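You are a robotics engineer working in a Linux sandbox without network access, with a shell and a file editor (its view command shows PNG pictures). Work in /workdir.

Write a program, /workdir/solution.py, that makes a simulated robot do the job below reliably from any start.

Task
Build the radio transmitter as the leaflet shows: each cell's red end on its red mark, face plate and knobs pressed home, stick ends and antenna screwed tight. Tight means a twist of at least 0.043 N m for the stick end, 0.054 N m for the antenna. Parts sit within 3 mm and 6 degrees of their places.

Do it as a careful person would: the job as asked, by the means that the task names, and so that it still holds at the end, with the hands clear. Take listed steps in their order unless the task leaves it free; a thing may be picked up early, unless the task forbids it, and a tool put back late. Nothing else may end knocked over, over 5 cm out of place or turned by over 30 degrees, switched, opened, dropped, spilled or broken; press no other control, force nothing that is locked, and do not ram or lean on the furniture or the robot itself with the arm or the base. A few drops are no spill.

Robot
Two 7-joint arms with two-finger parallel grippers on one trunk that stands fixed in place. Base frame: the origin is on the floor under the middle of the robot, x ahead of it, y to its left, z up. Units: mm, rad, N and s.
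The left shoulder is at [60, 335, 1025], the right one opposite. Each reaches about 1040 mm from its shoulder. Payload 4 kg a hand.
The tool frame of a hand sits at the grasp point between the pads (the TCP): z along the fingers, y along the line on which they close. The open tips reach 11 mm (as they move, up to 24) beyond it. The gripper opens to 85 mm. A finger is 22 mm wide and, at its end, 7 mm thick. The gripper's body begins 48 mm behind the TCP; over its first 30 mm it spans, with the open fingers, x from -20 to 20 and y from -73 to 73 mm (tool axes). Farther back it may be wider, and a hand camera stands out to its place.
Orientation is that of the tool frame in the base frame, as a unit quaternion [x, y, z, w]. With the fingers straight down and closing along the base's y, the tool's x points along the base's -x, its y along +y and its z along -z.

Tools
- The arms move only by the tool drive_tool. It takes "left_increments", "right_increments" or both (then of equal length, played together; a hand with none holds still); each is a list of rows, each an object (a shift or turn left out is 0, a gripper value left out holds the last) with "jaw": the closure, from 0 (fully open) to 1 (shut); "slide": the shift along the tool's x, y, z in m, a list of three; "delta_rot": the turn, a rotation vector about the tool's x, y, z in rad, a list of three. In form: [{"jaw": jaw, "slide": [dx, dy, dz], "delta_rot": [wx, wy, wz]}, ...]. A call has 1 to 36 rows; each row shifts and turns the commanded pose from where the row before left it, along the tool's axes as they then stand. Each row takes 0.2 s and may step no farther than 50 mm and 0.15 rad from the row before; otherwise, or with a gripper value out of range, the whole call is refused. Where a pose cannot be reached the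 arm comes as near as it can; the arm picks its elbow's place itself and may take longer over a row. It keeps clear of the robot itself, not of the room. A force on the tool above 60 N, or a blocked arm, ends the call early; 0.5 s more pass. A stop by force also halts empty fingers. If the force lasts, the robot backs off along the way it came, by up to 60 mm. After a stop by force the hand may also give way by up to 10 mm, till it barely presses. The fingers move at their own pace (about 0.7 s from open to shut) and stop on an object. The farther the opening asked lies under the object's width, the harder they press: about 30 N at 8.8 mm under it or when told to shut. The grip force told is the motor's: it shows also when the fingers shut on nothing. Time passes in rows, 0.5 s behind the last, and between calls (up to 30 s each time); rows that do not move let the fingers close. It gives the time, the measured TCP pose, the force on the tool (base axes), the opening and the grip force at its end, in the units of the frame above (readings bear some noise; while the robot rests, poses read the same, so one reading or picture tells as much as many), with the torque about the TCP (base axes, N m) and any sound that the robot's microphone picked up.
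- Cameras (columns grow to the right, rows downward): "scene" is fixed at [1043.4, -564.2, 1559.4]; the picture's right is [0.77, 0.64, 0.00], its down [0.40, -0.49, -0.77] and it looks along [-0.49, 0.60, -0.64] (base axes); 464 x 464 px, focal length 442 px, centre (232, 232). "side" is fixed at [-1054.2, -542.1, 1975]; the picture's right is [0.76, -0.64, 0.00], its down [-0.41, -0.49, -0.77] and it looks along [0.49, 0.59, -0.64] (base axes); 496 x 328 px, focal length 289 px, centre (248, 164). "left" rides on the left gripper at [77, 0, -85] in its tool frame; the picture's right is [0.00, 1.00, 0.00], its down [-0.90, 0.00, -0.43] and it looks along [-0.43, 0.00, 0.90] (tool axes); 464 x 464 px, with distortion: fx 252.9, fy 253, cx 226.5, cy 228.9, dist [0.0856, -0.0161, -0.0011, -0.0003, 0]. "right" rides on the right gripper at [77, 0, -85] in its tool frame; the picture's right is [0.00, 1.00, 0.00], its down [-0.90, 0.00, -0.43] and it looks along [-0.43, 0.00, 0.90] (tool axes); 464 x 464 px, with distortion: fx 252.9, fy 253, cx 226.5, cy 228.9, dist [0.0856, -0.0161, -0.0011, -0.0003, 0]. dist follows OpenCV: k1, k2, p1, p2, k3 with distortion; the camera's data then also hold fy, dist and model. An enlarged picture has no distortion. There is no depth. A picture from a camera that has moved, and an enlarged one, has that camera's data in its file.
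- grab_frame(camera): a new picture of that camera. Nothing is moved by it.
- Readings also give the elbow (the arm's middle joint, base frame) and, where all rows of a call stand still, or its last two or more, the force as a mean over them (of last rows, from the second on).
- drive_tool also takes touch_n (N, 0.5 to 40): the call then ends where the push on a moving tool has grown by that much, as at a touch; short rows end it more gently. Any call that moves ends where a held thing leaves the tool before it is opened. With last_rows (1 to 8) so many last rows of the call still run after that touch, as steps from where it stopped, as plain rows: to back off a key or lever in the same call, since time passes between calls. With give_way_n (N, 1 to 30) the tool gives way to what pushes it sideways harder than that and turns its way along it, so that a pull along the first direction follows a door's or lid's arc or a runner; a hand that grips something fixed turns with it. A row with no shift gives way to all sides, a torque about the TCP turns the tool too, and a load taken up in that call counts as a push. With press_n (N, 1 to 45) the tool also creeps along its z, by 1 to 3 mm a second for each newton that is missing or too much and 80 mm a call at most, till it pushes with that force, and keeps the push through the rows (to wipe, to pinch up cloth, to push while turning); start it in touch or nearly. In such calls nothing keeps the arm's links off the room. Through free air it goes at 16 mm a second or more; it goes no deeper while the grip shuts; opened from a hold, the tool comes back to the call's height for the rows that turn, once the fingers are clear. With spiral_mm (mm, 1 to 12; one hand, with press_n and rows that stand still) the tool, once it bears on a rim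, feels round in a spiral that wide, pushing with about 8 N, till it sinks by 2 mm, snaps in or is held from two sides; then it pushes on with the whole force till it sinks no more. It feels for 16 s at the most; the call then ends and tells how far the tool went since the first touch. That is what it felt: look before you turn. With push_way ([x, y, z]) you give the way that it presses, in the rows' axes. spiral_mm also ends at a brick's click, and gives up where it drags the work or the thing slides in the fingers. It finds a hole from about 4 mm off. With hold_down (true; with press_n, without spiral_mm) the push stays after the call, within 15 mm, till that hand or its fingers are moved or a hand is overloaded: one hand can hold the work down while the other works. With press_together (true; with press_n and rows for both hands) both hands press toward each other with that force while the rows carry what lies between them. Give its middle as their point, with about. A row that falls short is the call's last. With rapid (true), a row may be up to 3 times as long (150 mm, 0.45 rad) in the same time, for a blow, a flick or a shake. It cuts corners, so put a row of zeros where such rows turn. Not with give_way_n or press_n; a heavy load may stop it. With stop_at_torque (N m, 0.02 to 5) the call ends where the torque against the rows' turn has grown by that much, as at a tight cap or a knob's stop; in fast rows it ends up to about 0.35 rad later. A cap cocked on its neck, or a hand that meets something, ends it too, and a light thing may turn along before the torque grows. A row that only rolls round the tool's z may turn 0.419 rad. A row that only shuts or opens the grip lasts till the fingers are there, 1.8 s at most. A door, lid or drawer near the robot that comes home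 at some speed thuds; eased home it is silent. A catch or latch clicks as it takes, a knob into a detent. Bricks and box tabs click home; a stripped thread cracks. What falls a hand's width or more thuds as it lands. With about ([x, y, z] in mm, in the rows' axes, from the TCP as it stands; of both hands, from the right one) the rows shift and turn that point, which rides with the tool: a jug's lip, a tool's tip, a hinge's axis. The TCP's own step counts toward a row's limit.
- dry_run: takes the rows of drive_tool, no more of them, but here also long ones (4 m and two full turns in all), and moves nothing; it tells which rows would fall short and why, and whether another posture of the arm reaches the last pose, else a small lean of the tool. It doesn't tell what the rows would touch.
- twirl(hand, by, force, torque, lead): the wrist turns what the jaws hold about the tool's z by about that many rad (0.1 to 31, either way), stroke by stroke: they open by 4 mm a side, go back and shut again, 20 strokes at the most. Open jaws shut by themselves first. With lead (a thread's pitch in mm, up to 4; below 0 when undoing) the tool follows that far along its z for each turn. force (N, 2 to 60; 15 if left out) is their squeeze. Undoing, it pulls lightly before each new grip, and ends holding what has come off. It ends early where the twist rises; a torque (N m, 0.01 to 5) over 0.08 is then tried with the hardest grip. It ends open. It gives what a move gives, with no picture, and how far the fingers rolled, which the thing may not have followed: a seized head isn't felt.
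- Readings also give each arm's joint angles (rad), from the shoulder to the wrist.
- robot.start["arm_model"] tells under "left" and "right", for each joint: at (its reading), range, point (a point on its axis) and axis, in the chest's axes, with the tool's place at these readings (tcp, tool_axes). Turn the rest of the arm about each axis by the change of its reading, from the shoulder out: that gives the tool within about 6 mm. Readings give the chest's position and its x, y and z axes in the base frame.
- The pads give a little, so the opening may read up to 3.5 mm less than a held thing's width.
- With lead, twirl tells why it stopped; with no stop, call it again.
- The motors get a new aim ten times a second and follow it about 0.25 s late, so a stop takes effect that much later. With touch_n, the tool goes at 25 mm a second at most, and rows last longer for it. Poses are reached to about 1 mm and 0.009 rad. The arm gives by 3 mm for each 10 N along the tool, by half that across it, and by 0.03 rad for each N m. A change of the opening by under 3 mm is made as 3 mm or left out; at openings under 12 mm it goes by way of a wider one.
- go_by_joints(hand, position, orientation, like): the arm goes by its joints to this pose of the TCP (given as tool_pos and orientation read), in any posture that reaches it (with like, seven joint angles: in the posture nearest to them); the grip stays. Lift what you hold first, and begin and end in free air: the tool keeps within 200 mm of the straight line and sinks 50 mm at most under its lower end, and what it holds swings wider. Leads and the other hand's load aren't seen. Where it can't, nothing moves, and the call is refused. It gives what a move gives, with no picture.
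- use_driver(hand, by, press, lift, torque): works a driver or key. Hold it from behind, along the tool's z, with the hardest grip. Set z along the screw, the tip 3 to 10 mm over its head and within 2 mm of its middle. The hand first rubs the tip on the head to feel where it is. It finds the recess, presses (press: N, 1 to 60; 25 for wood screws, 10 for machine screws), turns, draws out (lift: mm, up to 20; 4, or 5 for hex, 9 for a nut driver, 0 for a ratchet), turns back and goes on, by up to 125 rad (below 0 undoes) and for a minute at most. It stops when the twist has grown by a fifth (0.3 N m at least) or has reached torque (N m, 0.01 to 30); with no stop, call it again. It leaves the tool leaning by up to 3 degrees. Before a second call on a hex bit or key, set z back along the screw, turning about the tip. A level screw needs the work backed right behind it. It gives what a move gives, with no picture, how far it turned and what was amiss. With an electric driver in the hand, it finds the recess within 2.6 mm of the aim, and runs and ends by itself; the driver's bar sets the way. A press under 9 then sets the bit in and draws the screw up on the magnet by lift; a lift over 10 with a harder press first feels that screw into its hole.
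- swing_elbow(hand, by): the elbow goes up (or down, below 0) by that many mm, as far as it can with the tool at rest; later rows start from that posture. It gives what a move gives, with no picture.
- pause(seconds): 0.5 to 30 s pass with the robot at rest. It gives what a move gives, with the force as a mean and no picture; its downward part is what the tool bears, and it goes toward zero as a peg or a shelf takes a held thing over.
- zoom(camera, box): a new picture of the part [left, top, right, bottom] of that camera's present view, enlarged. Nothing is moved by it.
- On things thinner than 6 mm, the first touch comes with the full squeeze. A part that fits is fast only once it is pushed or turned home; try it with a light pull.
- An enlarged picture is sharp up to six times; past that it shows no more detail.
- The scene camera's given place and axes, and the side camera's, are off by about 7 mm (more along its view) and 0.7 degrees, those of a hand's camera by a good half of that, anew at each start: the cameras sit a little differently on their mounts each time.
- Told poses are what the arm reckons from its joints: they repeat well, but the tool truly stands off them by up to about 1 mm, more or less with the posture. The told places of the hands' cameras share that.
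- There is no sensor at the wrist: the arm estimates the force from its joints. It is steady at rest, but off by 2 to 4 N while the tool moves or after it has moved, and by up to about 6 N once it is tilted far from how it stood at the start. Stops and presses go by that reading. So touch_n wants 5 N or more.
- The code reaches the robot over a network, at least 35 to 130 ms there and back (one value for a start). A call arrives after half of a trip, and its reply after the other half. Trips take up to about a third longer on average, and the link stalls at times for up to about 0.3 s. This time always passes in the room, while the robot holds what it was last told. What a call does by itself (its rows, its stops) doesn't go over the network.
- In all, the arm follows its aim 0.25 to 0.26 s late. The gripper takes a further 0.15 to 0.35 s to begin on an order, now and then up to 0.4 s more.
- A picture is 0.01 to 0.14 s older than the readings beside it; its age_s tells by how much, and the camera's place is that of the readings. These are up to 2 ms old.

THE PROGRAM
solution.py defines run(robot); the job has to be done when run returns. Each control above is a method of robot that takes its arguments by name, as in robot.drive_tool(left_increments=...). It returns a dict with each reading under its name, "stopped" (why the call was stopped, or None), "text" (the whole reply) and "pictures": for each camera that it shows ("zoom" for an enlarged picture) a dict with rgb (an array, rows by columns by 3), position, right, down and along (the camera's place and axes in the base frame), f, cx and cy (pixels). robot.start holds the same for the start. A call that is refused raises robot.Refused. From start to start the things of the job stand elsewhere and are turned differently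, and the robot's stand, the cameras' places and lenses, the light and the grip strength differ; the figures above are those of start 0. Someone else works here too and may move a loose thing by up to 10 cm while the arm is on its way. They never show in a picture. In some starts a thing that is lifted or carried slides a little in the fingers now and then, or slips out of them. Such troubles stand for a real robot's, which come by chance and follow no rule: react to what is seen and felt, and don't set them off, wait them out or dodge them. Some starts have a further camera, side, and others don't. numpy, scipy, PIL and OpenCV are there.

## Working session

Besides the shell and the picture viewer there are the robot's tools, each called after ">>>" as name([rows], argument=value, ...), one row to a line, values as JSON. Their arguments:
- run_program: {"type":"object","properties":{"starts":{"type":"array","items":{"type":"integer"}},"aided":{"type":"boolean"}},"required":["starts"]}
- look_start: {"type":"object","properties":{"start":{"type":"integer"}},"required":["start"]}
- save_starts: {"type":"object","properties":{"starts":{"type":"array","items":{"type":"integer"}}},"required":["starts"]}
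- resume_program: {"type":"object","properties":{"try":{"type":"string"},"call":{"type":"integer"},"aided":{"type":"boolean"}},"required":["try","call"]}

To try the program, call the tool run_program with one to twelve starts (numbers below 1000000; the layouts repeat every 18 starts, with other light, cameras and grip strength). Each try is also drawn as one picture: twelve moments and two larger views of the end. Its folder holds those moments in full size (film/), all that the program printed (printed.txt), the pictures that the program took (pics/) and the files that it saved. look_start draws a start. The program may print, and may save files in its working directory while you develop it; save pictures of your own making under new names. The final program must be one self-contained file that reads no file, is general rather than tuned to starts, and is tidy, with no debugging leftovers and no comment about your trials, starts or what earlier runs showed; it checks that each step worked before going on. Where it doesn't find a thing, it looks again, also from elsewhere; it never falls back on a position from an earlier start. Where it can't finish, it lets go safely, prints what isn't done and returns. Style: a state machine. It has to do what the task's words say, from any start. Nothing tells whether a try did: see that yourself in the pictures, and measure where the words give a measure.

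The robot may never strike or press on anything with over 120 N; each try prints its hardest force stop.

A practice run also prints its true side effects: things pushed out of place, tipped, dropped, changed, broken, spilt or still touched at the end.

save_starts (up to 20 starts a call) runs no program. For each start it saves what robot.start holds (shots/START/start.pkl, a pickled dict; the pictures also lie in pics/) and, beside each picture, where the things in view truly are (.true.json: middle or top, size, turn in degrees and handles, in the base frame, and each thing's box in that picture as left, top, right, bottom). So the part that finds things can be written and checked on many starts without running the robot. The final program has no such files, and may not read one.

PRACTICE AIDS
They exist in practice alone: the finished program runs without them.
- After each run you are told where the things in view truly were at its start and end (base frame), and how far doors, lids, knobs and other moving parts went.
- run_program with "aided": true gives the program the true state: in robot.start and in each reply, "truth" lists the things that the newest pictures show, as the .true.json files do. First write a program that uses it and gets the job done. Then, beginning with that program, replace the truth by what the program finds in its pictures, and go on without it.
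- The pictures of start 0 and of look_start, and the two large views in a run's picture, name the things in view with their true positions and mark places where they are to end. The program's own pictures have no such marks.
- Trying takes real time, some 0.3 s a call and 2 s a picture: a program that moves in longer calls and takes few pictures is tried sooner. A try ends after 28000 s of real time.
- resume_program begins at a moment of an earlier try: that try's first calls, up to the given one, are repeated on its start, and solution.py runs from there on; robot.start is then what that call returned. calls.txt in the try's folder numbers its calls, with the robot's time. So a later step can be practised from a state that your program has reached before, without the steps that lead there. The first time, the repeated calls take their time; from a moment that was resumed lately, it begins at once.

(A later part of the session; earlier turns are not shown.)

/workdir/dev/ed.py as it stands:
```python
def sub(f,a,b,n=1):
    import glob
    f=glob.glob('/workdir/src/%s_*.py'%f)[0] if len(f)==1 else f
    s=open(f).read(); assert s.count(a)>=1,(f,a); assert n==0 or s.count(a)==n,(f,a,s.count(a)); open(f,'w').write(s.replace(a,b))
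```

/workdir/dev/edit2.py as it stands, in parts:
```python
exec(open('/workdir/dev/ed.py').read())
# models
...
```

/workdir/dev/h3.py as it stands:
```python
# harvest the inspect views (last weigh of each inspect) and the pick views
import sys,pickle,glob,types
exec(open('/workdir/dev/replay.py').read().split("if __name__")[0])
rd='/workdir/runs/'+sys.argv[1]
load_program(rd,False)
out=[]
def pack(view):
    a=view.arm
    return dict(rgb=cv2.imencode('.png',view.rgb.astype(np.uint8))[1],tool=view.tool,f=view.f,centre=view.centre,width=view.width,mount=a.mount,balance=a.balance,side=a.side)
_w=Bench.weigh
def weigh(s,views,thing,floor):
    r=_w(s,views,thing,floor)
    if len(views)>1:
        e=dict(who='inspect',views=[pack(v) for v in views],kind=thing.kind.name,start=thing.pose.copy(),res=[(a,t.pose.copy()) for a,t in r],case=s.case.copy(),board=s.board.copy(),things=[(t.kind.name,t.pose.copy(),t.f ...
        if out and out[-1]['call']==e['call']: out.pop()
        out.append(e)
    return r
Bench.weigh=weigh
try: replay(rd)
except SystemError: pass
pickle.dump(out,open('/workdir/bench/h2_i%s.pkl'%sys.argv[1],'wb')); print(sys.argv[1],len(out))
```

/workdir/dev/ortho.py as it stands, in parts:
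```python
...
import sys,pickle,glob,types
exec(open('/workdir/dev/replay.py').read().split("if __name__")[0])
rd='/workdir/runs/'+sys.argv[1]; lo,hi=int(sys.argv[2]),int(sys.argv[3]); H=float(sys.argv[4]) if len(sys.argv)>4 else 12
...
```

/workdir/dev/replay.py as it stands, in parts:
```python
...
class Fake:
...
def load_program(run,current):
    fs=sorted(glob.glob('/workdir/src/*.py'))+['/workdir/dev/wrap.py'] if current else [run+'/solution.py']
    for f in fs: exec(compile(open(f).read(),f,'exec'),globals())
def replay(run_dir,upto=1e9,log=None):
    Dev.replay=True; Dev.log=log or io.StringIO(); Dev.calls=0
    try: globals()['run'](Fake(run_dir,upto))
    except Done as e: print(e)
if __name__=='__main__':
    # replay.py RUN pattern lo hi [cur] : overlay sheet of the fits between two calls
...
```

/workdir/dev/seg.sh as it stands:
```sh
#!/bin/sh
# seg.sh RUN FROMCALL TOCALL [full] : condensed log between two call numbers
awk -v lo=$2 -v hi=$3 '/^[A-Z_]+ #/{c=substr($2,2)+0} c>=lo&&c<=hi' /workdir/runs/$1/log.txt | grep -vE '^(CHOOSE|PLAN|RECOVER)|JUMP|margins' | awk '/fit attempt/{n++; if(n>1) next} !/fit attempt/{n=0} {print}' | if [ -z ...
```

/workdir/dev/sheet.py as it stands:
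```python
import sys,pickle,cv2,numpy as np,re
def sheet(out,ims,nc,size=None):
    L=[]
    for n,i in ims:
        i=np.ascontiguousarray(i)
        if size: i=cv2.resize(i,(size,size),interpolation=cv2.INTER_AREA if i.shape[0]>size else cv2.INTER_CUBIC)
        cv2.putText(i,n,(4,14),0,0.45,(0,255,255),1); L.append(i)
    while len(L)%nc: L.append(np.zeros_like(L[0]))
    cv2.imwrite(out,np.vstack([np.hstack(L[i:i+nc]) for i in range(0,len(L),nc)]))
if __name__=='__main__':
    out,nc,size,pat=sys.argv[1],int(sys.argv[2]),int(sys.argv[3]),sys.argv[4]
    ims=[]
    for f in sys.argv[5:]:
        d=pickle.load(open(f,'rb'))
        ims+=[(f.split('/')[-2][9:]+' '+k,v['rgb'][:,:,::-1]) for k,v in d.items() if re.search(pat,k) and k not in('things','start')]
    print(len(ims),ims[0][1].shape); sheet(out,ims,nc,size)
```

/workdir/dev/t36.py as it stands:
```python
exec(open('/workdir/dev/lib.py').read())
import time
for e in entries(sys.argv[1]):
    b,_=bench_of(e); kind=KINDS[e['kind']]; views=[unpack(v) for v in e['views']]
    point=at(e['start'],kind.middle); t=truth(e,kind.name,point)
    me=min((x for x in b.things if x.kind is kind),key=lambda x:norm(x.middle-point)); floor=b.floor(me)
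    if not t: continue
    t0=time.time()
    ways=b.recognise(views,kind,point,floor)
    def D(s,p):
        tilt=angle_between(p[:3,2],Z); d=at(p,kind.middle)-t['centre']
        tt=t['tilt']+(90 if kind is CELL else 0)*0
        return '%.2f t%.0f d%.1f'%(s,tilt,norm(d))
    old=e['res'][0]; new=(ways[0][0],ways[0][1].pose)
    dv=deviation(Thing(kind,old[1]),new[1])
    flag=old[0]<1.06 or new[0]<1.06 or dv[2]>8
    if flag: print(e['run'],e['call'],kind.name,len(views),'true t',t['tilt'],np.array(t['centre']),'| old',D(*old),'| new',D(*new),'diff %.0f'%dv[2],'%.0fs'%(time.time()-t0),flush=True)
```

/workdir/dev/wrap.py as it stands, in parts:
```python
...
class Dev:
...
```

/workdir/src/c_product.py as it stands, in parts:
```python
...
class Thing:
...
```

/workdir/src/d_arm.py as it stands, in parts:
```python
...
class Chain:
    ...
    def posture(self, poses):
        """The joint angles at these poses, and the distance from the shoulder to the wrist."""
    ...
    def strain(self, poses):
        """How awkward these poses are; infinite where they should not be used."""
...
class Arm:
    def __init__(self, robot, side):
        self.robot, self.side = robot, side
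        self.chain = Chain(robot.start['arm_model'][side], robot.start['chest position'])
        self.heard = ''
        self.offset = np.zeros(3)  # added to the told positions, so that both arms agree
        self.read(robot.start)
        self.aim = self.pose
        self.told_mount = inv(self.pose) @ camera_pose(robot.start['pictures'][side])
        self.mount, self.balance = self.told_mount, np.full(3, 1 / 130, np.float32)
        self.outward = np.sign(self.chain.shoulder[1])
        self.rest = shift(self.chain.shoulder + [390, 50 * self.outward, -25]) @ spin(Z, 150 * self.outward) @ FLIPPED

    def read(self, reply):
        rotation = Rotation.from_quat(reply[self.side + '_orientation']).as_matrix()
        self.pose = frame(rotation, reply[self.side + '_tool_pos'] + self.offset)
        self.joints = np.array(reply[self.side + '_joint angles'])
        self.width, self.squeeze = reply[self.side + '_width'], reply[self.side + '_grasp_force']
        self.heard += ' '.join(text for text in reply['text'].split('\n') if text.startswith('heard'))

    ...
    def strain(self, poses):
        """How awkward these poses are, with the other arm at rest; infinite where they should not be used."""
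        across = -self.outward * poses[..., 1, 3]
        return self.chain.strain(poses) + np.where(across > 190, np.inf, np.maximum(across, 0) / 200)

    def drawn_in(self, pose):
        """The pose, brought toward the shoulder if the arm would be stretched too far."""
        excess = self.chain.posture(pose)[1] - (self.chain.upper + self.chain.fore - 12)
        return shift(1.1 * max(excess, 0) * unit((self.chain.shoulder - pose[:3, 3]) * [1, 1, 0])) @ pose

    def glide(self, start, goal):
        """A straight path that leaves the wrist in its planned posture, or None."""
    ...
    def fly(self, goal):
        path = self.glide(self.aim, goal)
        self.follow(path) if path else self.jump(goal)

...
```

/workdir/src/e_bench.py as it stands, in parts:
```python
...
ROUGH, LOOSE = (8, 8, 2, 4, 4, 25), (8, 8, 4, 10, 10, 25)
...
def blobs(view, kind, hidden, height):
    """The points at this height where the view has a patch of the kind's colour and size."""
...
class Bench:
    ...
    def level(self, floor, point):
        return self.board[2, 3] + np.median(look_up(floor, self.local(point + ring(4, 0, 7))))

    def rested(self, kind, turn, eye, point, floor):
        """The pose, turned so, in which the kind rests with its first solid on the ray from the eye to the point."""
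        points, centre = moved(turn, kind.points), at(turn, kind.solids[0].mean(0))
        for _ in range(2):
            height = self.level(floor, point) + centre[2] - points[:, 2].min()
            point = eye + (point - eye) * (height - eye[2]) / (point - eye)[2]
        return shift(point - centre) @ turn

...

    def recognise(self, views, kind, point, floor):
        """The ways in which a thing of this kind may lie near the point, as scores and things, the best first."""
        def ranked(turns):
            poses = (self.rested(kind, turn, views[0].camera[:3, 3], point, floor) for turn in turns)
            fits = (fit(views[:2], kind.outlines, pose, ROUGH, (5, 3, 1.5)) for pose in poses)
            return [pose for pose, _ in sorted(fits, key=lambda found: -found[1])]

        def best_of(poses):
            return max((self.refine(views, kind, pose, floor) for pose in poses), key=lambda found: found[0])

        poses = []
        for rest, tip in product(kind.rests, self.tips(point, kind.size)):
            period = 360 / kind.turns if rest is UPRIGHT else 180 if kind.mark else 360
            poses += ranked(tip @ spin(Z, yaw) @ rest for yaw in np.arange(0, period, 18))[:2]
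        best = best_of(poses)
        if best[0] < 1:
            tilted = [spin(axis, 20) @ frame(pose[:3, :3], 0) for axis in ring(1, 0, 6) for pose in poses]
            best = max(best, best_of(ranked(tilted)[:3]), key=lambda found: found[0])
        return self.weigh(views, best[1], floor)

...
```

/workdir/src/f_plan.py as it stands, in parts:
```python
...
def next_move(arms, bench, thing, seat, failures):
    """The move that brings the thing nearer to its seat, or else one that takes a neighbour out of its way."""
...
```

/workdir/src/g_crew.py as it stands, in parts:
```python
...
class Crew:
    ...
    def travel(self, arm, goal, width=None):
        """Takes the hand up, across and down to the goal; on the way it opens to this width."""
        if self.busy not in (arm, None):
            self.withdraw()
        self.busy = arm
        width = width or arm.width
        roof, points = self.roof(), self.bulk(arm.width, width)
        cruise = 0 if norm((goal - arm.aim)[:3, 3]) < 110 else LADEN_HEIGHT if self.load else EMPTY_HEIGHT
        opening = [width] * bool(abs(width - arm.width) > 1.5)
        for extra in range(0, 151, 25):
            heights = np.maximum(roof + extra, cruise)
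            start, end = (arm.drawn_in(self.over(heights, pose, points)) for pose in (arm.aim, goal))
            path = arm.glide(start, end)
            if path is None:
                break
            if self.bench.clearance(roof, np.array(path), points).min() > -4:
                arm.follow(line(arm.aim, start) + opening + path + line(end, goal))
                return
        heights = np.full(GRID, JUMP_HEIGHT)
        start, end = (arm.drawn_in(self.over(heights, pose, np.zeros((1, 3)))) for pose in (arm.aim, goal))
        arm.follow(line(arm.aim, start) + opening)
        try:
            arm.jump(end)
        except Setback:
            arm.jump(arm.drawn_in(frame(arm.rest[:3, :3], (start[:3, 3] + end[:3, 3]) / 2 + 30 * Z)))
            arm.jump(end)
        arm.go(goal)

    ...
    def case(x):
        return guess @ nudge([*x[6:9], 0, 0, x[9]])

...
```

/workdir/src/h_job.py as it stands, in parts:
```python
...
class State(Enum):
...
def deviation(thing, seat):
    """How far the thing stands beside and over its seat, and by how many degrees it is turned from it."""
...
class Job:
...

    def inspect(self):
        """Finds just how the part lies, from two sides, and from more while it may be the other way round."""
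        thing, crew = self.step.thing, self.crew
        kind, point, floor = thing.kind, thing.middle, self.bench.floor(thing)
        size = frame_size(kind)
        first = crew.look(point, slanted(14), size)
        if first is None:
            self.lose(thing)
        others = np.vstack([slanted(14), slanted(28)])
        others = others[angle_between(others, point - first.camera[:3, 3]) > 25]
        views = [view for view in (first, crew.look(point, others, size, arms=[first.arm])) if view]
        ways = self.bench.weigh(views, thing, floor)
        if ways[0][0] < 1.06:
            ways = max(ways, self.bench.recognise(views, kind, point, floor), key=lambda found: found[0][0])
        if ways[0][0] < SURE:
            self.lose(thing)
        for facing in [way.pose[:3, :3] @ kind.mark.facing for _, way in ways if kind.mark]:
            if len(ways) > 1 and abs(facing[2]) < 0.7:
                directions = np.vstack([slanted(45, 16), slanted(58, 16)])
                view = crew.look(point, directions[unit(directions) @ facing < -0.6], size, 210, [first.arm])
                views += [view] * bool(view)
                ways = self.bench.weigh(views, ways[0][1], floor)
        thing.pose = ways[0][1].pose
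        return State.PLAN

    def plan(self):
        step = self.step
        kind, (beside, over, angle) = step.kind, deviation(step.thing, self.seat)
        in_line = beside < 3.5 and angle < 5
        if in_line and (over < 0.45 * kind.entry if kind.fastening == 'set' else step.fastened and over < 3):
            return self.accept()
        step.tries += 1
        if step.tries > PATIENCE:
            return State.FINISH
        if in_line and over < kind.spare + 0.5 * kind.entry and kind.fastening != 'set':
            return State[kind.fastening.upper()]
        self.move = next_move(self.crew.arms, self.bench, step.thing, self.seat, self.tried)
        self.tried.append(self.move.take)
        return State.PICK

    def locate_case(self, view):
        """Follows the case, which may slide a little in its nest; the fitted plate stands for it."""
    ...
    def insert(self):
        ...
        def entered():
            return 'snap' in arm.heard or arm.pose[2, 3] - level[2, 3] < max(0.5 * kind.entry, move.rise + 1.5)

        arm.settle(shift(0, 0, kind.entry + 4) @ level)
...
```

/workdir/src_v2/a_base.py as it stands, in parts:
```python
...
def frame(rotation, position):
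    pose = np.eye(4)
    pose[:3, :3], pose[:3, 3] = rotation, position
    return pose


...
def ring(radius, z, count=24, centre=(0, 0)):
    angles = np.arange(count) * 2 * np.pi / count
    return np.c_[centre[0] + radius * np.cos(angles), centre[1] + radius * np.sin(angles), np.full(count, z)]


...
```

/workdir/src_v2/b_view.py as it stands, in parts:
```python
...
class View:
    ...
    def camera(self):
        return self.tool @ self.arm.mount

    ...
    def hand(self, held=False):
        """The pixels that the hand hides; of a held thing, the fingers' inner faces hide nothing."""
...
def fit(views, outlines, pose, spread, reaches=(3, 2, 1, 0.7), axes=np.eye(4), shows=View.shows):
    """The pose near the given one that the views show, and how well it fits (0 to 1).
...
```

View /workdir/v/a.png

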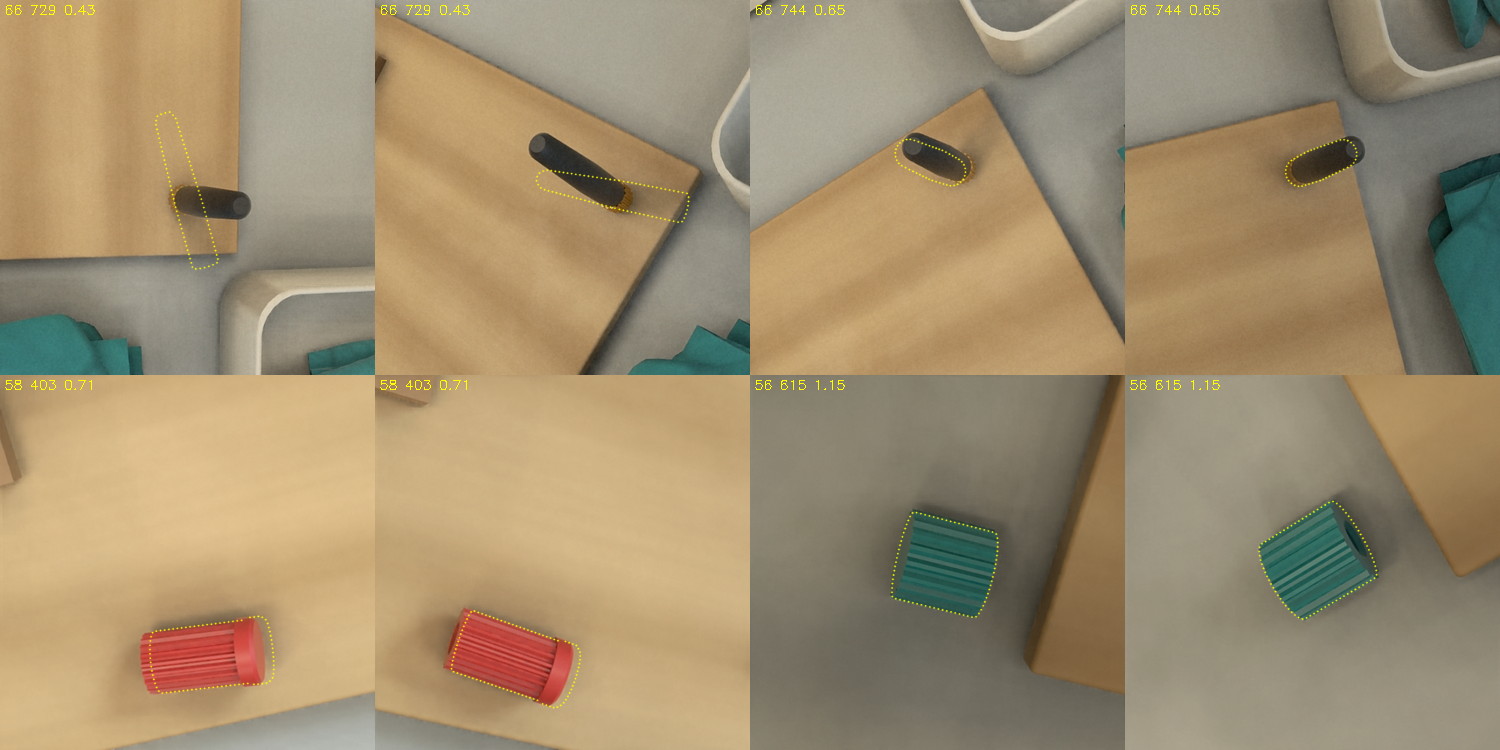

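```bash
cd /workdir && python - <<'EOF'
exec(open('/workdir/dev/ed.py').read())
sub('e','''        def ranked(turns):
            poses = (self.rested(kind, turn, views[0].camera[:3, 3], point, floor) for turn in turns)
            fits = (fit(views[:2], kind.outlines, pose, ROUGH, (5, 3, 1.5)) for pose in poses)
            return [pose for pose, _ in sorted(fits, key=lambda found: -found[1])]
''','''        patches = blobs(views[0], kind, views[0].hand(), point[2]) if kind.colour else ()
        spots = [point] + sorted((spot for spot in patches if 3 < norm(spot - point) < 45), key=lambda spot: norm(spot - point))[:1]

        def ranked(turns):
            starts = (self.rested(kind, turn, views[0].camera[:3, 3], spot, floor) for turn, spot in product(turns, spots))
            fits, distinct = (fit(views[:2], kind.outlines, pose, ROUGH, (5, 3, 1.5)) for pose in starts), []
            for pose, _ in sorted(fits, key=lambda found: -found[1]):
                if not any((np.abs(deviation(Thing(kind, pose), other)) < [2.5, 2.5, 15]).all() for other in distinct):
                    distinct.append(pose)
            return distinct[:4]
''')
sub('e','''for yaw in np.arange(0, period, 18))[:2]''','''for yaw in np.arange(0, period, 18))''')
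sub('e','''for axis in ring(1, 0, 6) for pose in poses]
            best = max(best, best_of(ranked(tilted)[:3]), key''','''for axis in ring(1, 0, 6) for pose in poses[::2]]
            best = max(best, best_of(ranked(tilted)), key''')
EOF
(python dev/t36.py 'i024_start6*' > v/o1.txt 2>&1 &); python dev/t36.py 'i024_start[57]*' > v/o2.txt 2>&1; sleep 120; cat v/o1.txt v/o2.txt | grep -vE 'face plate|display module 2 true t 0'
```

```text
61 63 radio module 2 true t 90 [ 839. -155.  751.] | old 0.79 t90 d1.0 | new 0.79 t90 d1.0 diff 0 3s
61 65 radio module 3 true t 90 [ 839. -155.  751.] | old 0.86 t90 d0.6 | new 0.86 t90 d0.6 diff 0 3s
61 82 radio module 2 true t 90 [562. -82. 763.] | old 1.04 t90 d0.7 | new 1.04 t90 d0.7 diff 0 1s
62 91 stick gimbal 2 true t 16 [830. -22. 774.] | old 0.96 t16 d1.2 | new 0.96 t16 d1.2 diff 0 3s
62 304 stick end 2 true t 85 [ 636. -161.  759.] | old 0.15 t0 d63.6 | new 0.15 t0 d63.8 diff 0 1s
65 84 stick gimbal 2 true t 19 [839.  60. 772.] | old 0.96 t18 d1.1 | new 0.96 t18 d1.1 diff 0 3s
65 432 trim knob 2 true t 0 [557. 283. 760.] | old 1.13 t0 d0.3 | new 1.14 t180 d41.2 diff 180 1s
66 494 trim knob 2 true t 90 [558. 265. 748.] | old 0.84 t0 d1.4 | new 1.10 t90 d1.1 diff 90 0s
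66 527 trim knob 2 true t 90 [ 752. -129.  796.] | old 1.01 t0 d1.6 | new 1.15 t90 d1.1 diff 90 0s
66 557 trim knob 2 true t 90 [ 753. -128.  796.] | old 0.95 t0 d1.9 | new 1.14 t90 d1.3 diff 90 0s
66 590 trim knob 2 true t 90 [ 772. -124.  796.] | old 0.97 t0 d1.3 | new 1.15 t90 d0.8 diff 90 0s
66 616 trim knob 2 true t 90 [ 771. -124.  796.] | old 0.97 t0 d0.9 | new 1.15 t90 d0.7 diff 90 0s
66 650 trim knob 2 true t 87 [ 770. -124.  796.] | old 0.91 t0 d2.3 | new 1.12 t90 d0.6 diff 90 0s
66 698 trim knob 2 true t 87 [ 559. -182.  760.] | old 1.09 t90 d1.1 | new 1.09 t90 d1.1 diff 180 0s
66 729 antenna 2 true t 0 [ 780. -327.  796.] | old 0.43 t90 d37.5 | new 0.53 t0 d3.9 diff 90 1s
66 744 antenna 2 true t 0 [ 780. -327.  796.] | old 0.65 t0 d4.2 | new 1.15 t0 d1.0 diff 0 0s
68 460 trim knob 2 true t 0 [549. 175. 760.] | old 0.15 t0 d66.1 | new 0.15 t0 d66.1 diff 0 1s
69 90 stick gimbal 2 true t 19 [838.  21. 772.] | old 0.95 t19 d0.9 | new 0.95 t19 d0.9 diff 0 3s
69 396 stick end 2 true t 117 [656. 236. 764.] | old 1.00 t116 d1.2 | new 1.00 t116 d1.1 diff 0 0s
69 398 stick end 3 true t 117 [656. 236. 764.] | old 0.99 t116 d1.5 | new 0.99 t116 d1.5 diff 0 1s
69 416 stick end 2 true t 118 [656. 235. 764.] | old 1.00 t117 d1.1 | new 1.00 t117 d1.1 diff 0 0s
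69 418 stick end 3 true t 118 [656. 235. 764.] | old 1.00 t117 d1.4 | new 1.00 t117 d1.4 diff 0 1s
54 153 cell 2 true t 14 [ 622. -206.  761.] | old 0.30 t90 d51.6 | new 0.96 t90 d7.1 diff 180 1s
56 107 stick gimbal 2 true t 16 [830. -77. 774.] | old 0.96 t16 d0.8 | new 0.96 t16 d0.8 diff 0 3s
56 168 cell 2 true t 11 [ 570. -154.  761.] | old 0.27 t90 d248.1 | new 0.54 t94 d206.6 diff 176 1s
57 82 stick gimbal 2 true t 14 [835.   2. 773.] | old 0.94 t13 d0.4 | new 0.94 t13 d0.4 diff 0 4s
58 403 stick end 2 true t 87 [539. -78. 759.] | old 0.71 t87 d2.1 | new 1.14 t87 d1.4 diff 0 1s
71 126 stick gimbal 2 true t 19 [503.  42. 774.] | old 0.95 t19 d1.2 | new 0.95 t19 d1.2 diff 0 3s
```

```bash
cd /workdir && python - <<'EOF'
exec(open('/workdir/dev/ed.py').read())
sub('e','''        patches = blobs(views[0], kind, views[0].hand(), point[2]) if kind.colour else ()
        spots = [point] + sorted((spot for spot in patches if 3 < norm(spot - point) < 45), key=lambda spot: norm(spot - point))[:1]

        def ranked(turns):
''','''        spots = [point] + self.patches(views[0], kind, point)[:1]

        def ranked(turns):
''')
sub('e','''    def recognise(self, views''','''    def patches(self, view, kind, point):
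        """Patches of the kind's colour beside the point that no other known thing accounts for, the nearest first."""
        def own(spot):
            return all(norm(spot - point) <= norm(spot - thing.middle) for thing in self.things if thing.kind.colour == kind.colour)

        spots = blobs(view, kind, view.hand(), point[2]) if kind.colour else ()
        return sorted((spot for spot in spots if 3 < norm(spot - point) < 45 and own(spot)), key=lambda spot: norm(spot - point))

    def recognise(self, views''')
s=open('/workdir/dev/t36.py').read()
s=s.replace("t0=time.time()","t0=time.time(); point=me.middle")
open('/workdir/dev/t36.py','w').write(s)
EOF
(python dev/t36.py 'i024_start6*' > v/o1.txt 2>&1 &); python dev/t36.py 'i024_start[57]*' > v/o2.txt 2>&1; sleep 100; cat v/o1.txt v/o2.txt | grep -vE 'face plate|display module 2 true t 0|gimbal 2 true t 1'; W=200 dev/seg.sh 024_start58 325 410 | grep -v locate_case | head -70
```

```text
61 63 radio module 2 true t 90 [ 839. -155.  751.] | old 0.79 t90 d1.0 | new 0.79 t90 d1.0 diff 0 2s
61 65 radio module 3 true t 90 [ 839. -155.  751.] | old 0.86 t90 d0.6 | new 0.86 t90 d0.6 diff 0 3s
61 82 radio module 2 true t 90 [562. -82. 763.] | old 1.04 t90 d0.7 | new 1.04 t90 d0.7 diff 0 1s
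62 304 stick end 2 true t 85 [ 636. -161.  759.] | old 0.15 t0 d63.6 | new 0.15 t0 d63.6 diff 0 1s
66 494 trim knob 2 true t 90 [558. 265. 748.] | old 0.84 t0 d1.4 | new 1.09 t90 d1.1 diff 90 0s
66 527 trim knob 2 true t 90 [ 752. -129.  796.] | old 1.01 t0 d1.6 | new 1.15 t90 d1.1 diff 90 0s
66 557 trim knob 2 true t 90 [ 753. -128.  796.] | old 0.95 t0 d1.9 | new 1.14 t90 d1.3 diff 90 0s
66 590 trim knob 2 true t 90 [ 772. -124.  796.] | old 0.97 t0 d1.3 | new 1.15 t90 d0.8 diff 90 0s
66 616 trim knob 2 true t 90 [ 771. -124.  796.] | old 0.97 t0 d0.9 | new 1.15 t90 d0.7 diff 90 0s
66 650 trim knob 2 true t 87 [ 770. -124.  796.] | old 0.91 t0 d2.3 | new 1.12 t90 d0.6 diff 90 0s
66 698 trim knob 2 true t 87 [ 559. -182.  760.] | old 1.09 t90 d1.1 | new 1.09 t90 d1.1 diff 180 0s
66 729 antenna 2 true t 0 [ 780. -327.  796.] | old 0.43 t90 d37.5 | new 0.43 t90 d37.6 diff 0 1s
66 744 antenna 2 true t 0 [ 780. -327.  796.] | old 0.65 t0 d4.2 | new 0.42 t0 d4.9 diff 0 1s
68 460 trim knob 2 true t 0 [549. 175. 760.] | old 0.15 t0 d66.1 | new 0.15 t0 d66.1 diff 0 1s
69 396 stick end 2 true t 117 [656. 236. 764.] | old 1.00 t116 d1.2 | new 1.00 t116 d1.1 diff 0 0s
69 398 stick end 3 true t 117 [656. 236. 764.] | old 0.99 t116 d1.5 | new 0.99 t116 d1.5 diff 0 1s
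69 416 stick end 2 true t 118 [656. 235. 764.] | old 1.00 t117 d1.1 | new 1.00 t117 d1.1 diff 0 0s
69 418 stick end 3 true t 118 [656. 235. 764.] | old 1.00 t117 d1.4 | new 0.99 t117 d1.5 diff 0 1s
54 153 cell 2 true t 14 [ 622. -206.  761.] | old 0.30 t90 d51.6 | new 0.96 t90 d7.1 diff 180 1s
56 168 cell 2 true t 11 [ 570. -154.  761.] | old 0.27 t90 d248.1 | new 0.54 t94 d206.6 diff 176 1s
58 403 stick end 2 true t 87 [539. -78. 759.] | old 0.71 t87 d2.1 | new 1.14 t87 d1.4 diff 0 1s
CHECK #333 t679 stick end
 fit seated stick end sup 0.94 d[-0.6 -0.1 0.6] r[0.9 0.1 0.1] TRUE d[-1.5 0.6 -0.6] y84 t0
INSPECT #335 t682 stick end
 ways stick end 1 1.15 [832. -157.4 746.3] y53.5 t87.0 ; 1.05 [832. -157.4 746.3] y106.0 t87.0 TRUE d[-1. 1.6 -0.7] y-26 t87
 ways stick end 2 1.15 [831.8 -157.3 746.3] y33.7 t87.0 TRUE d[-1.2 1.7 -0.7] y-26 t87
 move antenna right w14 gap5.0 c3.3 seat=False lean 13>13 take[768.3 -222.2 798.7] put[558.1 -77.9 798.7]
PICK #339 t687 stick end
 fit pick antenna sup 0.08 d[1.1 -1.7 0. ] r[0. -0. 0.1] TRUE d[-7.2 5.2 -0.6] y-90 t0
 SETBACK the antenna is not where it was
SURVEY #342 t702 stick end
 ways menu knob 1 1.15 [543.8 186.1 759.2] y4.2 t0.0 TRUE d[-1.2 0.1 -0.8] y-54 t0
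 ways trim knob 1 1.15 [521.8 278.1 759.7] y-21.6 t0.0 TRUE d[-1.2 0.1 -0.3] y-127 t0
 ways trim knob 1 1.15 [520.8 332.2 759.7] y-3.9 t0.0 TRUE d[-1.2 0.2 -0.3] y176 t0
 ways stick end 1 1.15 [832.8 -159.1 746.3] y-8.7 t87.0 ; 1.03 [832.8 -158.8 746.3] y151.8 t87.0 TRUE d[-0.2 -0.1 -0.7] y-26 t87
 ways antenna 1 1.08 [771.4 -220.1 795.4] y-6.2 t0.1 TRUE d[-8.6 6.9 -0.6] y-90 t0
INSPECT #356 t715 stick end
 ways stick end 1 1.15 [832.2 -157.6 746.3] y-9.7 t87.0 ; 1.10 [832.2 -157.5 746.3] y149.1 t87.0 TRUE d[-0.8 1.4 -0.7] y-26 t87
 ways stick end 2 1.15 [832. -157.7 746.3] y-11.2 t87.0 TRUE d[-1. 1.3 -0.7] y-26 t87
 move antenna right w14 gap5.0 c3.4 seat=False lean 13>13 take[767.9 -218.3 798.7] put[558.1 -77.9 798.7]
PICK #360 t721 stick end
 fit pick antenna sup 0.47 d[2.6 -4.9 0.1] r[-0. -0. -1.6] TRUE d[-6. 2. -0.5] y-90 t0
 SETBACK the antenna is not where it was
SURVEY #363 t736 stick end
 ways menu knob 1 1.15 [543.6 186.2 759.2] y4.0 t0.0 TRUE d[-1.4 0.2 -0.8] y-54 t0
 ways trim knob 1 1.14 [521.7 278.3 759.7] y-1.3 t0.0 TRUE d[-1.3 0.3 -0.3] y-127 t0
 ways trim knob 1 1.06 [515.1 334.9 747.7] y5.7 t0.0 TRUE d[-6.9 2.9 -12.3] y176 t0
 ways trim knob 1 1.15 [520.7 332.5 759.7] y-8.1 t0.0 TRUE d[-1.3 0.5 -0.3] y176 t0
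 ways stick end 1 1.15 [832.9 -159.1 746.3] y1.7 t87.0 ; 1.00 [833. -158.8 746.3] y128.0 t87.0 TRUE d[-0.1 -0.1 -0.7] y-26 t87
 ways antenna 1 1.09 [771.6 -220. 795.4] y-0.3 t0.1 TRUE d[-8.4 7. -0.6] y-90 t0
 ways antenna 1 1.15 [779.1 -226.5 795.4] y0.2 t0.1 TRUE d[-0.9 0.5 -0.6] y-90 t0
INSPECT #381 t751 stick end
 ways stick end 1 1.15 [831.9 -157.7 746.3] y-2.5 t87.0 ; 1.07 [831.9 -157.6 746.3] y138.5 t87.0 TRUE d[-1.1 1.3 -0.7] y-26 t87
 ways stick end 2 1.15 [831.8 -157.7 746.4] y-1.9 t87.0 TRUE d[-1.2 1.3 -0.6] y-26 t87
 move stick end right w25 gap5.0 c10.9 seat=False lean 30>15 take[825.2 -154. 768.4] put[558.5 -80.1 781.6]
PICK #385 t757 stick end
 fit pick stick end sup 1.00 d[0.4 -0.2 0.4] r[-0. 0. -0.4] TRUE d[-0.8 1.1 -0.2] y-26 t87
 .r n8 [825.4 -153.6 773.9] e[-0.2 0.5 5.1] a0.1 F[-1. -1.7 -1. ] w35.7 touch=7 STOP8 the force on the tool 
 .r n3 [826.2 -154.1 769.7] e[0.6 0. 0.9] a0.1 F[-1. -0.9 -0.1] w35.7 touch=7 
CARRY #393 t779 stick end
 fit attempt stick end sup 0.98 d[-1.2 -0.1 -1.7] r[-0. -1.6 0.1] TRUE d[-1.8 0.5 -1.8] y-11 t86
SET_DOWN #396 t783 stick end
 .r n4 [561.2 -80.5 793.6] e[0.7 -0.4 0. ] a0.2 F[0. -0.3 -1.2] w0.0 touch=7 STOP4 the held thing left th
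INSPECT #399 t786 stick end
 ways stick end 2 0.00 [560.8 -81.7 768.3] y6.3 t87.2 ; 0.00 [560.8 -81.7 768.3] y-173.7 t92.8 TRUE d[21.8 -3.7 9.3] y-3 t87
 ways stick end 2 0.71 [537.6 -79.4 758.3] y140.8 t87.0 ; 0.58 [537.2 -83.8 758.3] y52.5 t87.0 TRUE d[-1.4 -1.4 -0.7] y-3 t87
 ways stick end 3 1.14 [537.8 -77.8 758.4] y142.8 t87.0 TRUE d[-1.2 0.2 -0.6] y-3 t87
 move stick end right w14 gap5.0 c4.1 seat=True lean 48>39 take[536. -96.8 777.2] put[710.6 -19.9 829.7]
PICK #405 t795 stick end
 fit pick stick end sup 1.00 d[0.4 0.4 0.1] r[-0. 0. 0.2] TRUE d[-0.8 0.6 -0.5] y-3 t87
 .r n7 [536.6 -96.2 777.2] e[0.1 0.3 -0.1] a0.2 F[0.7 -0.8 -1.3] w24.5 touch=7 
```

```bash
cd /workdir && grep -n -B14 -A3 'found no way' runs/024_start62/log.txt | cut -c1-220 | head -70
```

```text
316-    .l n15 [ 449.   380.1 1000. ] e[-1.1  0.1  0.3] a0.3 F[-0.3 -1.   0. ] w84.8  
317-    .r n1 [ 450.3 -379.9  999.4] e[ 0.2  0.2 -0.3] a0.3 F[ 1.1  1.5 -1.4] w84.8  
318-    .r JUMP [ 590.1 -140.1  942.1]
319-    .r n4 [ 590.5 -139.8  808.1] e[0.5 0.3 0.8] a0.5 F[-1.  -0.1  0.4] w84.8  
320-   fit pick stick end sup 1.00 d[-0.5 -0.1  0.1] r[-0.  0.  0.] TRUE d[-0.3  0.8 -0.3] y-34 t87
321-    .r n5 [ 590.4 -139.5  942. ] e[0.2 0.5 0.3] a0.2 F[-0.7  0.5 -0.6] w24.4  
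322-    .r JUMP [ 610.8 -114.2  941.2]
323-    .r n4 [ 611.1 -114.3  805.2] e[ 0.4 -0.3 -0.1] a0.1 F[-1.1  0.5  0.5] w24.4  
324-    .r n7 [ 610.4 -114.1  777.5] e[-0.3 -0.1 -0. ] a0.2 F[-1.  -0.6  1.4] w24.4 touch=7 
325-    .r n1 [ 610.3 -114.   777.5] e[-0.3  0.1 -0. ] a0.1 F[-0.7 -0.7  1.4] w14.9  
326-    .r n3 [ 610.6 -114.2  805.5] e[-0.1 -0.2  0.2] a0.1 F[-0.2 -0.3 -1.5] w14.9  
327-CARRY #254 t424 stick end
328-    .r n4 [ 611.3 -114.   941.1] e[ 0.6  0.1 -0.6] a0.4 F[-0.5 -0.2  0. ] w14.9  
329-    .r JUMP [660.  -19.  971.7]
330:  SETBACK a move was refused: it found no way there; nothing moved
331-RECOVER #258 t434 stick end
332-    .r n1 [660.  -19.  971.5] e[-0.4 -0.1 -0.2] a0.2 F[-0.2  0.6 -1.4] w14.9  
333-    .r n1 [660.  -19.  971.6] e[-0.2 -0.  -0. ] a0.1 F[ 0.2  0.8 -1.4] w14.9  
--
351-PICK #274 t464 stick end
352-    .r n3 [590.  -32.1 941.9] e[-0.3 -0.2  0.2] a0.3 F[ 1.2  0.  -0.9] w84.8  
353-    .r JUMP [ 589.5 -139.9  941.6]
354-    .r n4 [ 589.4 -139.1  807.9] e[-0.3  0.8  0.4] a0.5 F[-0.5 -1.   1.6] w84.8  
355-   fit pick stick end sup 1.00 d[ 0.1  0.3 -0. ] r[-0.   0.  -0.3] TRUE d[-0.   0.4 -0.2] y-34 t87
356-    .r n5 [ 590.1 -140.1  941.7] e[ 0.5 -0.5 -0. ] a0.2 F[-1.   0.5  0.5] w24.8  
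357-    .r JUMP [ 610.8 -113.2  941.2]
358-    .r n4 [ 610.8 -113.1  805.7] e[-0.1  0.3  0.3] a0.3 F[-0.1  0.4  0.4] w24.8  
359-    .r n7 [ 611.1 -113.7  777.8] e[ 0.2 -0.3  0.2] a0.1 F[0.8 0.2 0.2] w24.8 touch=7 
360-    .r n1 [ 611.1 -113.7  777.9] e[ 0.1 -0.2  0.2] a0.1 F[0.4 0.5 0. ] w14.9  
361-    .r n3 [ 609.7 -113.4  804.9] e[-1.2 -0.  -0.5] a0.2 F[-0.6  0.9  0.5] w14.9  
362-CARRY #284 t492 stick end
363-    .r n4 [ 610.  -113.1  941. ] e[-0.4  0.3 -0.7] a0.4 F[-0.5 -0.3  0.7] w14.9  
364-    .r JUMP [660.2 -18.7 972. ]
365:  SETBACK a move was refused: it found no way there; nothing moved
366-RECOVER #288 t502 stick end
367-    .r n1 [660.2 -18.8 971.6] e[-0.1 -0.1 -0.1] a0.1 F[ 0.3  1.3 -2.3] w14.9  
368-    .r n1 [660.2 -18.7 971.7] e[-0.1  0.   0. ] a0.1 F[ 0.5  1.4 -2.2] w14.9  
```

```bash
cd /workdir && grep -E '^   move stick' runs/024_start62/log.txt; sed -n '254,259p' runs/024_start62/calls.txt | cut -c1-500; cat > dev/t38.py <<'EOF'
exec(open('/workdir/dev/replay.py').read().split("if __name__")[0])
rd='/workdir/runs/024_start62'
load_program(rd,False)
_j=Arm.jump
def jump(s,goal,joints=None):
    if 254<=Dev.calls<=258:
        print(Dev.calls,'now',np.round(s.joints,2).tolist(),'want',np.round(s.chain.posture(goal)[0],2).tolist(),s.chain.posture(goal)[1],goal[:3,3],'z',np.round(goal[:3,2],2).tolist(),'x',np.round(goal[:3,0],2).tolist(),'strain',s.strain(goal))
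    return _j(s,goal,joints)
Arm.jump=jump
replay(rd,260)
print(Fake(rd).start['arm_model']['right']['range'])
EOF
python dev/t38.py; grep -c 'no way there' runs/02[2-4]*/log.txt | grep -v ':0'
```

```text
   move stick gimbal left w42 gap5.0 c9.1 seat=False lean 40>51 take[821.4 -14.1 779.3] put[557.7 210.9 781.5]
   move stick gimbal left w42 gap5.0 c2.4 seat=True lean 0>0 take[561.5 200.2 787.4] put[714.8  92.1 791.6]
   move stick gimbal right w42 gap5.0 c3.2 seat=True lean 13>13 take[ 708.6 -207.9  790. ] put[715.7  -6.6 794.4]
   move stick end right w14 gap5.0 c4.8 seat=True lean 48>39 take[ 611.2 -113.9  777.4] put[710.3  76.4 830.5]
   move stick end right w14 gap5.0 c7.2 seat=True lean 48>39 take[ 610.9 -113.8  777.6] put[710.3  76.4 830.5]
   move stick end right w14 gap2.5 c12.1 seat=False lean 15>3 take[ 796.5 -163.9  781.5] put[555.8 -78.8 782.3]
   move stick end left w14 gap5.0 c4.4 seat=True lean 48>39 take[542.3 -75.6 777.5] put[702.4  81.1 830.5]
   move stick end right w14 gap5.0 c4.4 seat=True lean 35>51 take[ 633.5 -175.3  779.5] put[712.5 -20.3 826. ]
254 423.9 s drive_tool
255 426.1 s drive_tool
256 433.6 s go_by_joints
257 434.4 s drive_tool
258 435.2 s drive_tool
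259 441.9 s go_by_joints
255 now [-0.41, 0.65, -0.74, 1.92, -1.14, 0.17, 1.9] want [0.15, 0.97, -0.52, 0.95, -0.12, 0.85, -2.16] 655.5959161113202 [710.3  76.4 941.7] z [0.17, 0.6, -0.78] x [-0.22, -0.75, -0.62] strain 0.38208000732076713
256 now [-0.41, 0.65, -0.74, 1.92, -1.14, 0.17, 1.9] want [0.4, 1.07, -0.47, 0.37, 0.41, 1.74, -0.04] 723.1722685118608 [660.4 -18.9 971.7] z [-0.0, -0.0, -1.0] x [0.87, 0.5, -0.0] strain inf
257 now [0.42, 1.08, -0.39, 0.35, 0.35, 1.74, -0.03] want [0.15, 0.97, -0.52, 0.95, -0.12, 0.85, -2.16] 655.5959161113202 [710.3  76.4 941.7] z [0.17, 0.6, -0.78] x [-0.22, -0.75, -0.62] strain 0.38208000732076713
carry: a move was refused: it found no way there; nothing moved
diverged at 261: go_by_joints vs go_by_joints
[[-3.05433, 3.05433], [-2.19911, 2.19911], [-3.05433, 3.05433], [0.03491, 2.53073], [-3.05433, 3.05433], [-2.04204, 2.04204], [-3.05433, 3.05433]]
runs/023_start48/log.txt:1
runs/024_start62/log.txt:2
```

```bash
cd /workdir && cat > dev/t38.py <<'EOF'
exec(open('/workdir/dev/replay.py').read().split("if __name__")[0])
rd='/workdir/runs/'+sys.argv[1]
load_program(rd,False)
_j=Arm.jump
def jump(s,goal,joints=None):
    start,j0=s.aim,s.joints
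    try: return _j(s,goal,joints)
    except Setback as e:
        print(Dev.calls,e,np.round(j0,2).tolist(),np.round(s.chain.posture(goal)[0],2).tolist())
        mid=s.drawn_in(frame(s.rest[:3,:3],(start[:3,3]+goal[:3,3]+s.rest[:3,3])/3))
        s.joints=s.chain.posture(mid)[0]; print('  mid',mid[:3,3],s.strain(mid),'glide',len(s.glide(mid,goal) or []))
        s.joints=j0
        raise
Arm.jump=jump
replay(rd,int(sys.argv[2]))
EOF
python dev/t38.py 024_start62 260;  grep -n -B6 'no way there' runs/023_start48/log.txt | cut -c1-150
```

```text
256 a move was refused: it found no way there; nothing moved [-0.41, 0.65, -0.74, 1.92, -1.14, 0.17, 1.9] [0.15, 0.97, -0.52, 0.95, -0.12, 0.85, -2.16]
  mid [ 590.4 -139.2  961. ] 0.0 glide 24
258 a move was refused: it found no way there; nothing moved [0.42, 1.08, -0.39, 0.35, 0.35, 1.74, -0.03] [0.15, 0.97, -0.52, 0.95, -0.12, 0.85, -2.16]
  mid [ 606.9 -107.5  971.1] 0.0 glide 24
carry: a move was refused: it found no way there; nothing moved
diverged at 261: go_by_joints vs go_by_joints
404-    .r n4 [ 636.  -244.   808.6] e[-0.   0.1  0.3] a0.1 F[-0.4  1.2  1. ] w25.2  
405-    .r n7 [ 636.2 -244.4  781.8] e[ 0.2 -0.3  0.1] a0.3 F[0.2 1.4 1.2] w25.2 touch=7 
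406-    .r n1 [ 636.  -244.3  781.6] e[-0.1 -0.1 -0.2] a0.4 F[-0.1  2.2  0.8] w14.4  
407-    .r n3 [ 636.1 -244.1  809.1] e[0.1 0.  0.8] a0.2 F[0.  1.  1.8] w14.4  
408-CARRY #316 t504 stick end
409-    .r n4 [ 635.2 -243.6  943.3] e[-0.9  0.5  0.8] a0.2 F[0.3 1.5 2.1] w14.4  
410:  SETBACK a move was refused: it found no way there; nothing moved
```

```bash
cd /workdir && python - <<'EOF'
exec(open('/workdir/dev/ed.py').read())
sub('g','''            arm.jump(arm.drawn_in(frame(arm.rest[:3, :3], (start[:3, 3] + end[:3, 3]) / 2 + 30 * Z)))
            arm.jump(end)''','''            arm.fly(arm.drawn_in(frame(arm.rest[:3, :3], (start + end + arm.rest)[:3, 3] / 3)))
            arm.fly(end)''')
sub('h','''            return 'snap' in arm.heard or arm.pose[2, 3] - level[2, 3] < max(0.5 * kind.entry, move.rise + 1.5)
''','''            way = (arm.pose - level)[:3, 3]
            return 'snap' in arm.heard or (way[2] < max(0.5 * kind.entry, move.rise + 1.5) and norm(way[:2]) < 6)
''')
sub('h','''    def inspect(self):
        """Finds just how the part lies, from two sides, and from more while it may be the other way round."""
        thing, crew = self.step.thing, self.crew
        kind, point''','''    def inspect(self):
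        self.examine(self.step.thing)
        return State.PLAN

    def examine(self, thing):
        """Finds just how the thing lies, from two sides, and from more while it may be the other way round."""
        crew = self.crew
        kind, point''')
sub('h','''        thing.pose = ways[0][1].pose
        return State.PLAN
''','''        thing.pose = ways[0][1].pose
''')
sub('h','''        self.move = next_move(self.crew.arms, self.bench, step.thing, self.seat, self.tried)
''','''        self.move = next_move(self.crew.arms, self.bench, step.thing, self.seat, self.tried)
        if self.move.thing is not step.thing:
            self.examine(self.move.thing)
            self.move = next_move(self.crew.arms, self.bench, step.thing, self.seat, self.tried)
''')
s=open('dev/h3.py').read()
a=s.index('_w=Bench.weigh'); b=s.index('try: replay')
s=s[:a]+'''_w=Bench.recognise
def recognise(s,views,kind,point,floor):
    r=_w(s,views,kind,point,floor)
    if len(views)==1:
        out.append(dict(who='lead',views=[pack(v) for v in views],kind=kind.name,point=point.copy(),res=[(a,t.pose.copy()) for a,t in r],case=s.case.copy(),board=s.board.copy(),things=[(t.kind.name,t.pose.copy(),t.fitted,False) for t in s.things],truth=Dev.truth,call=Dev.calls))
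    return r
Bench.recognise=recognise
'''+s[b:].replace('h2_i%s','h2_l%s')
open('dev/h4.py','w').write(s)
EOF
(for s in 66 69 58 65 54 56; do python dev/h4.py 024_start$s; done > v/h3a.txt 2>&1 &) ; for s in 55 57 68 71 62 61; do python dev/h4.py 024_start$s; done > v/h3b.txt 2>&1; sleep 60; cat v/h3[ab].txt | grep 024_
```

```text
024_start66 19
024_start69 46
024_start58 33
024_start65 18
024_start54 34
024_start55 21
024_start57 18
024_start68 28
024_start71 19
024_start62 30
024_start61 17
```

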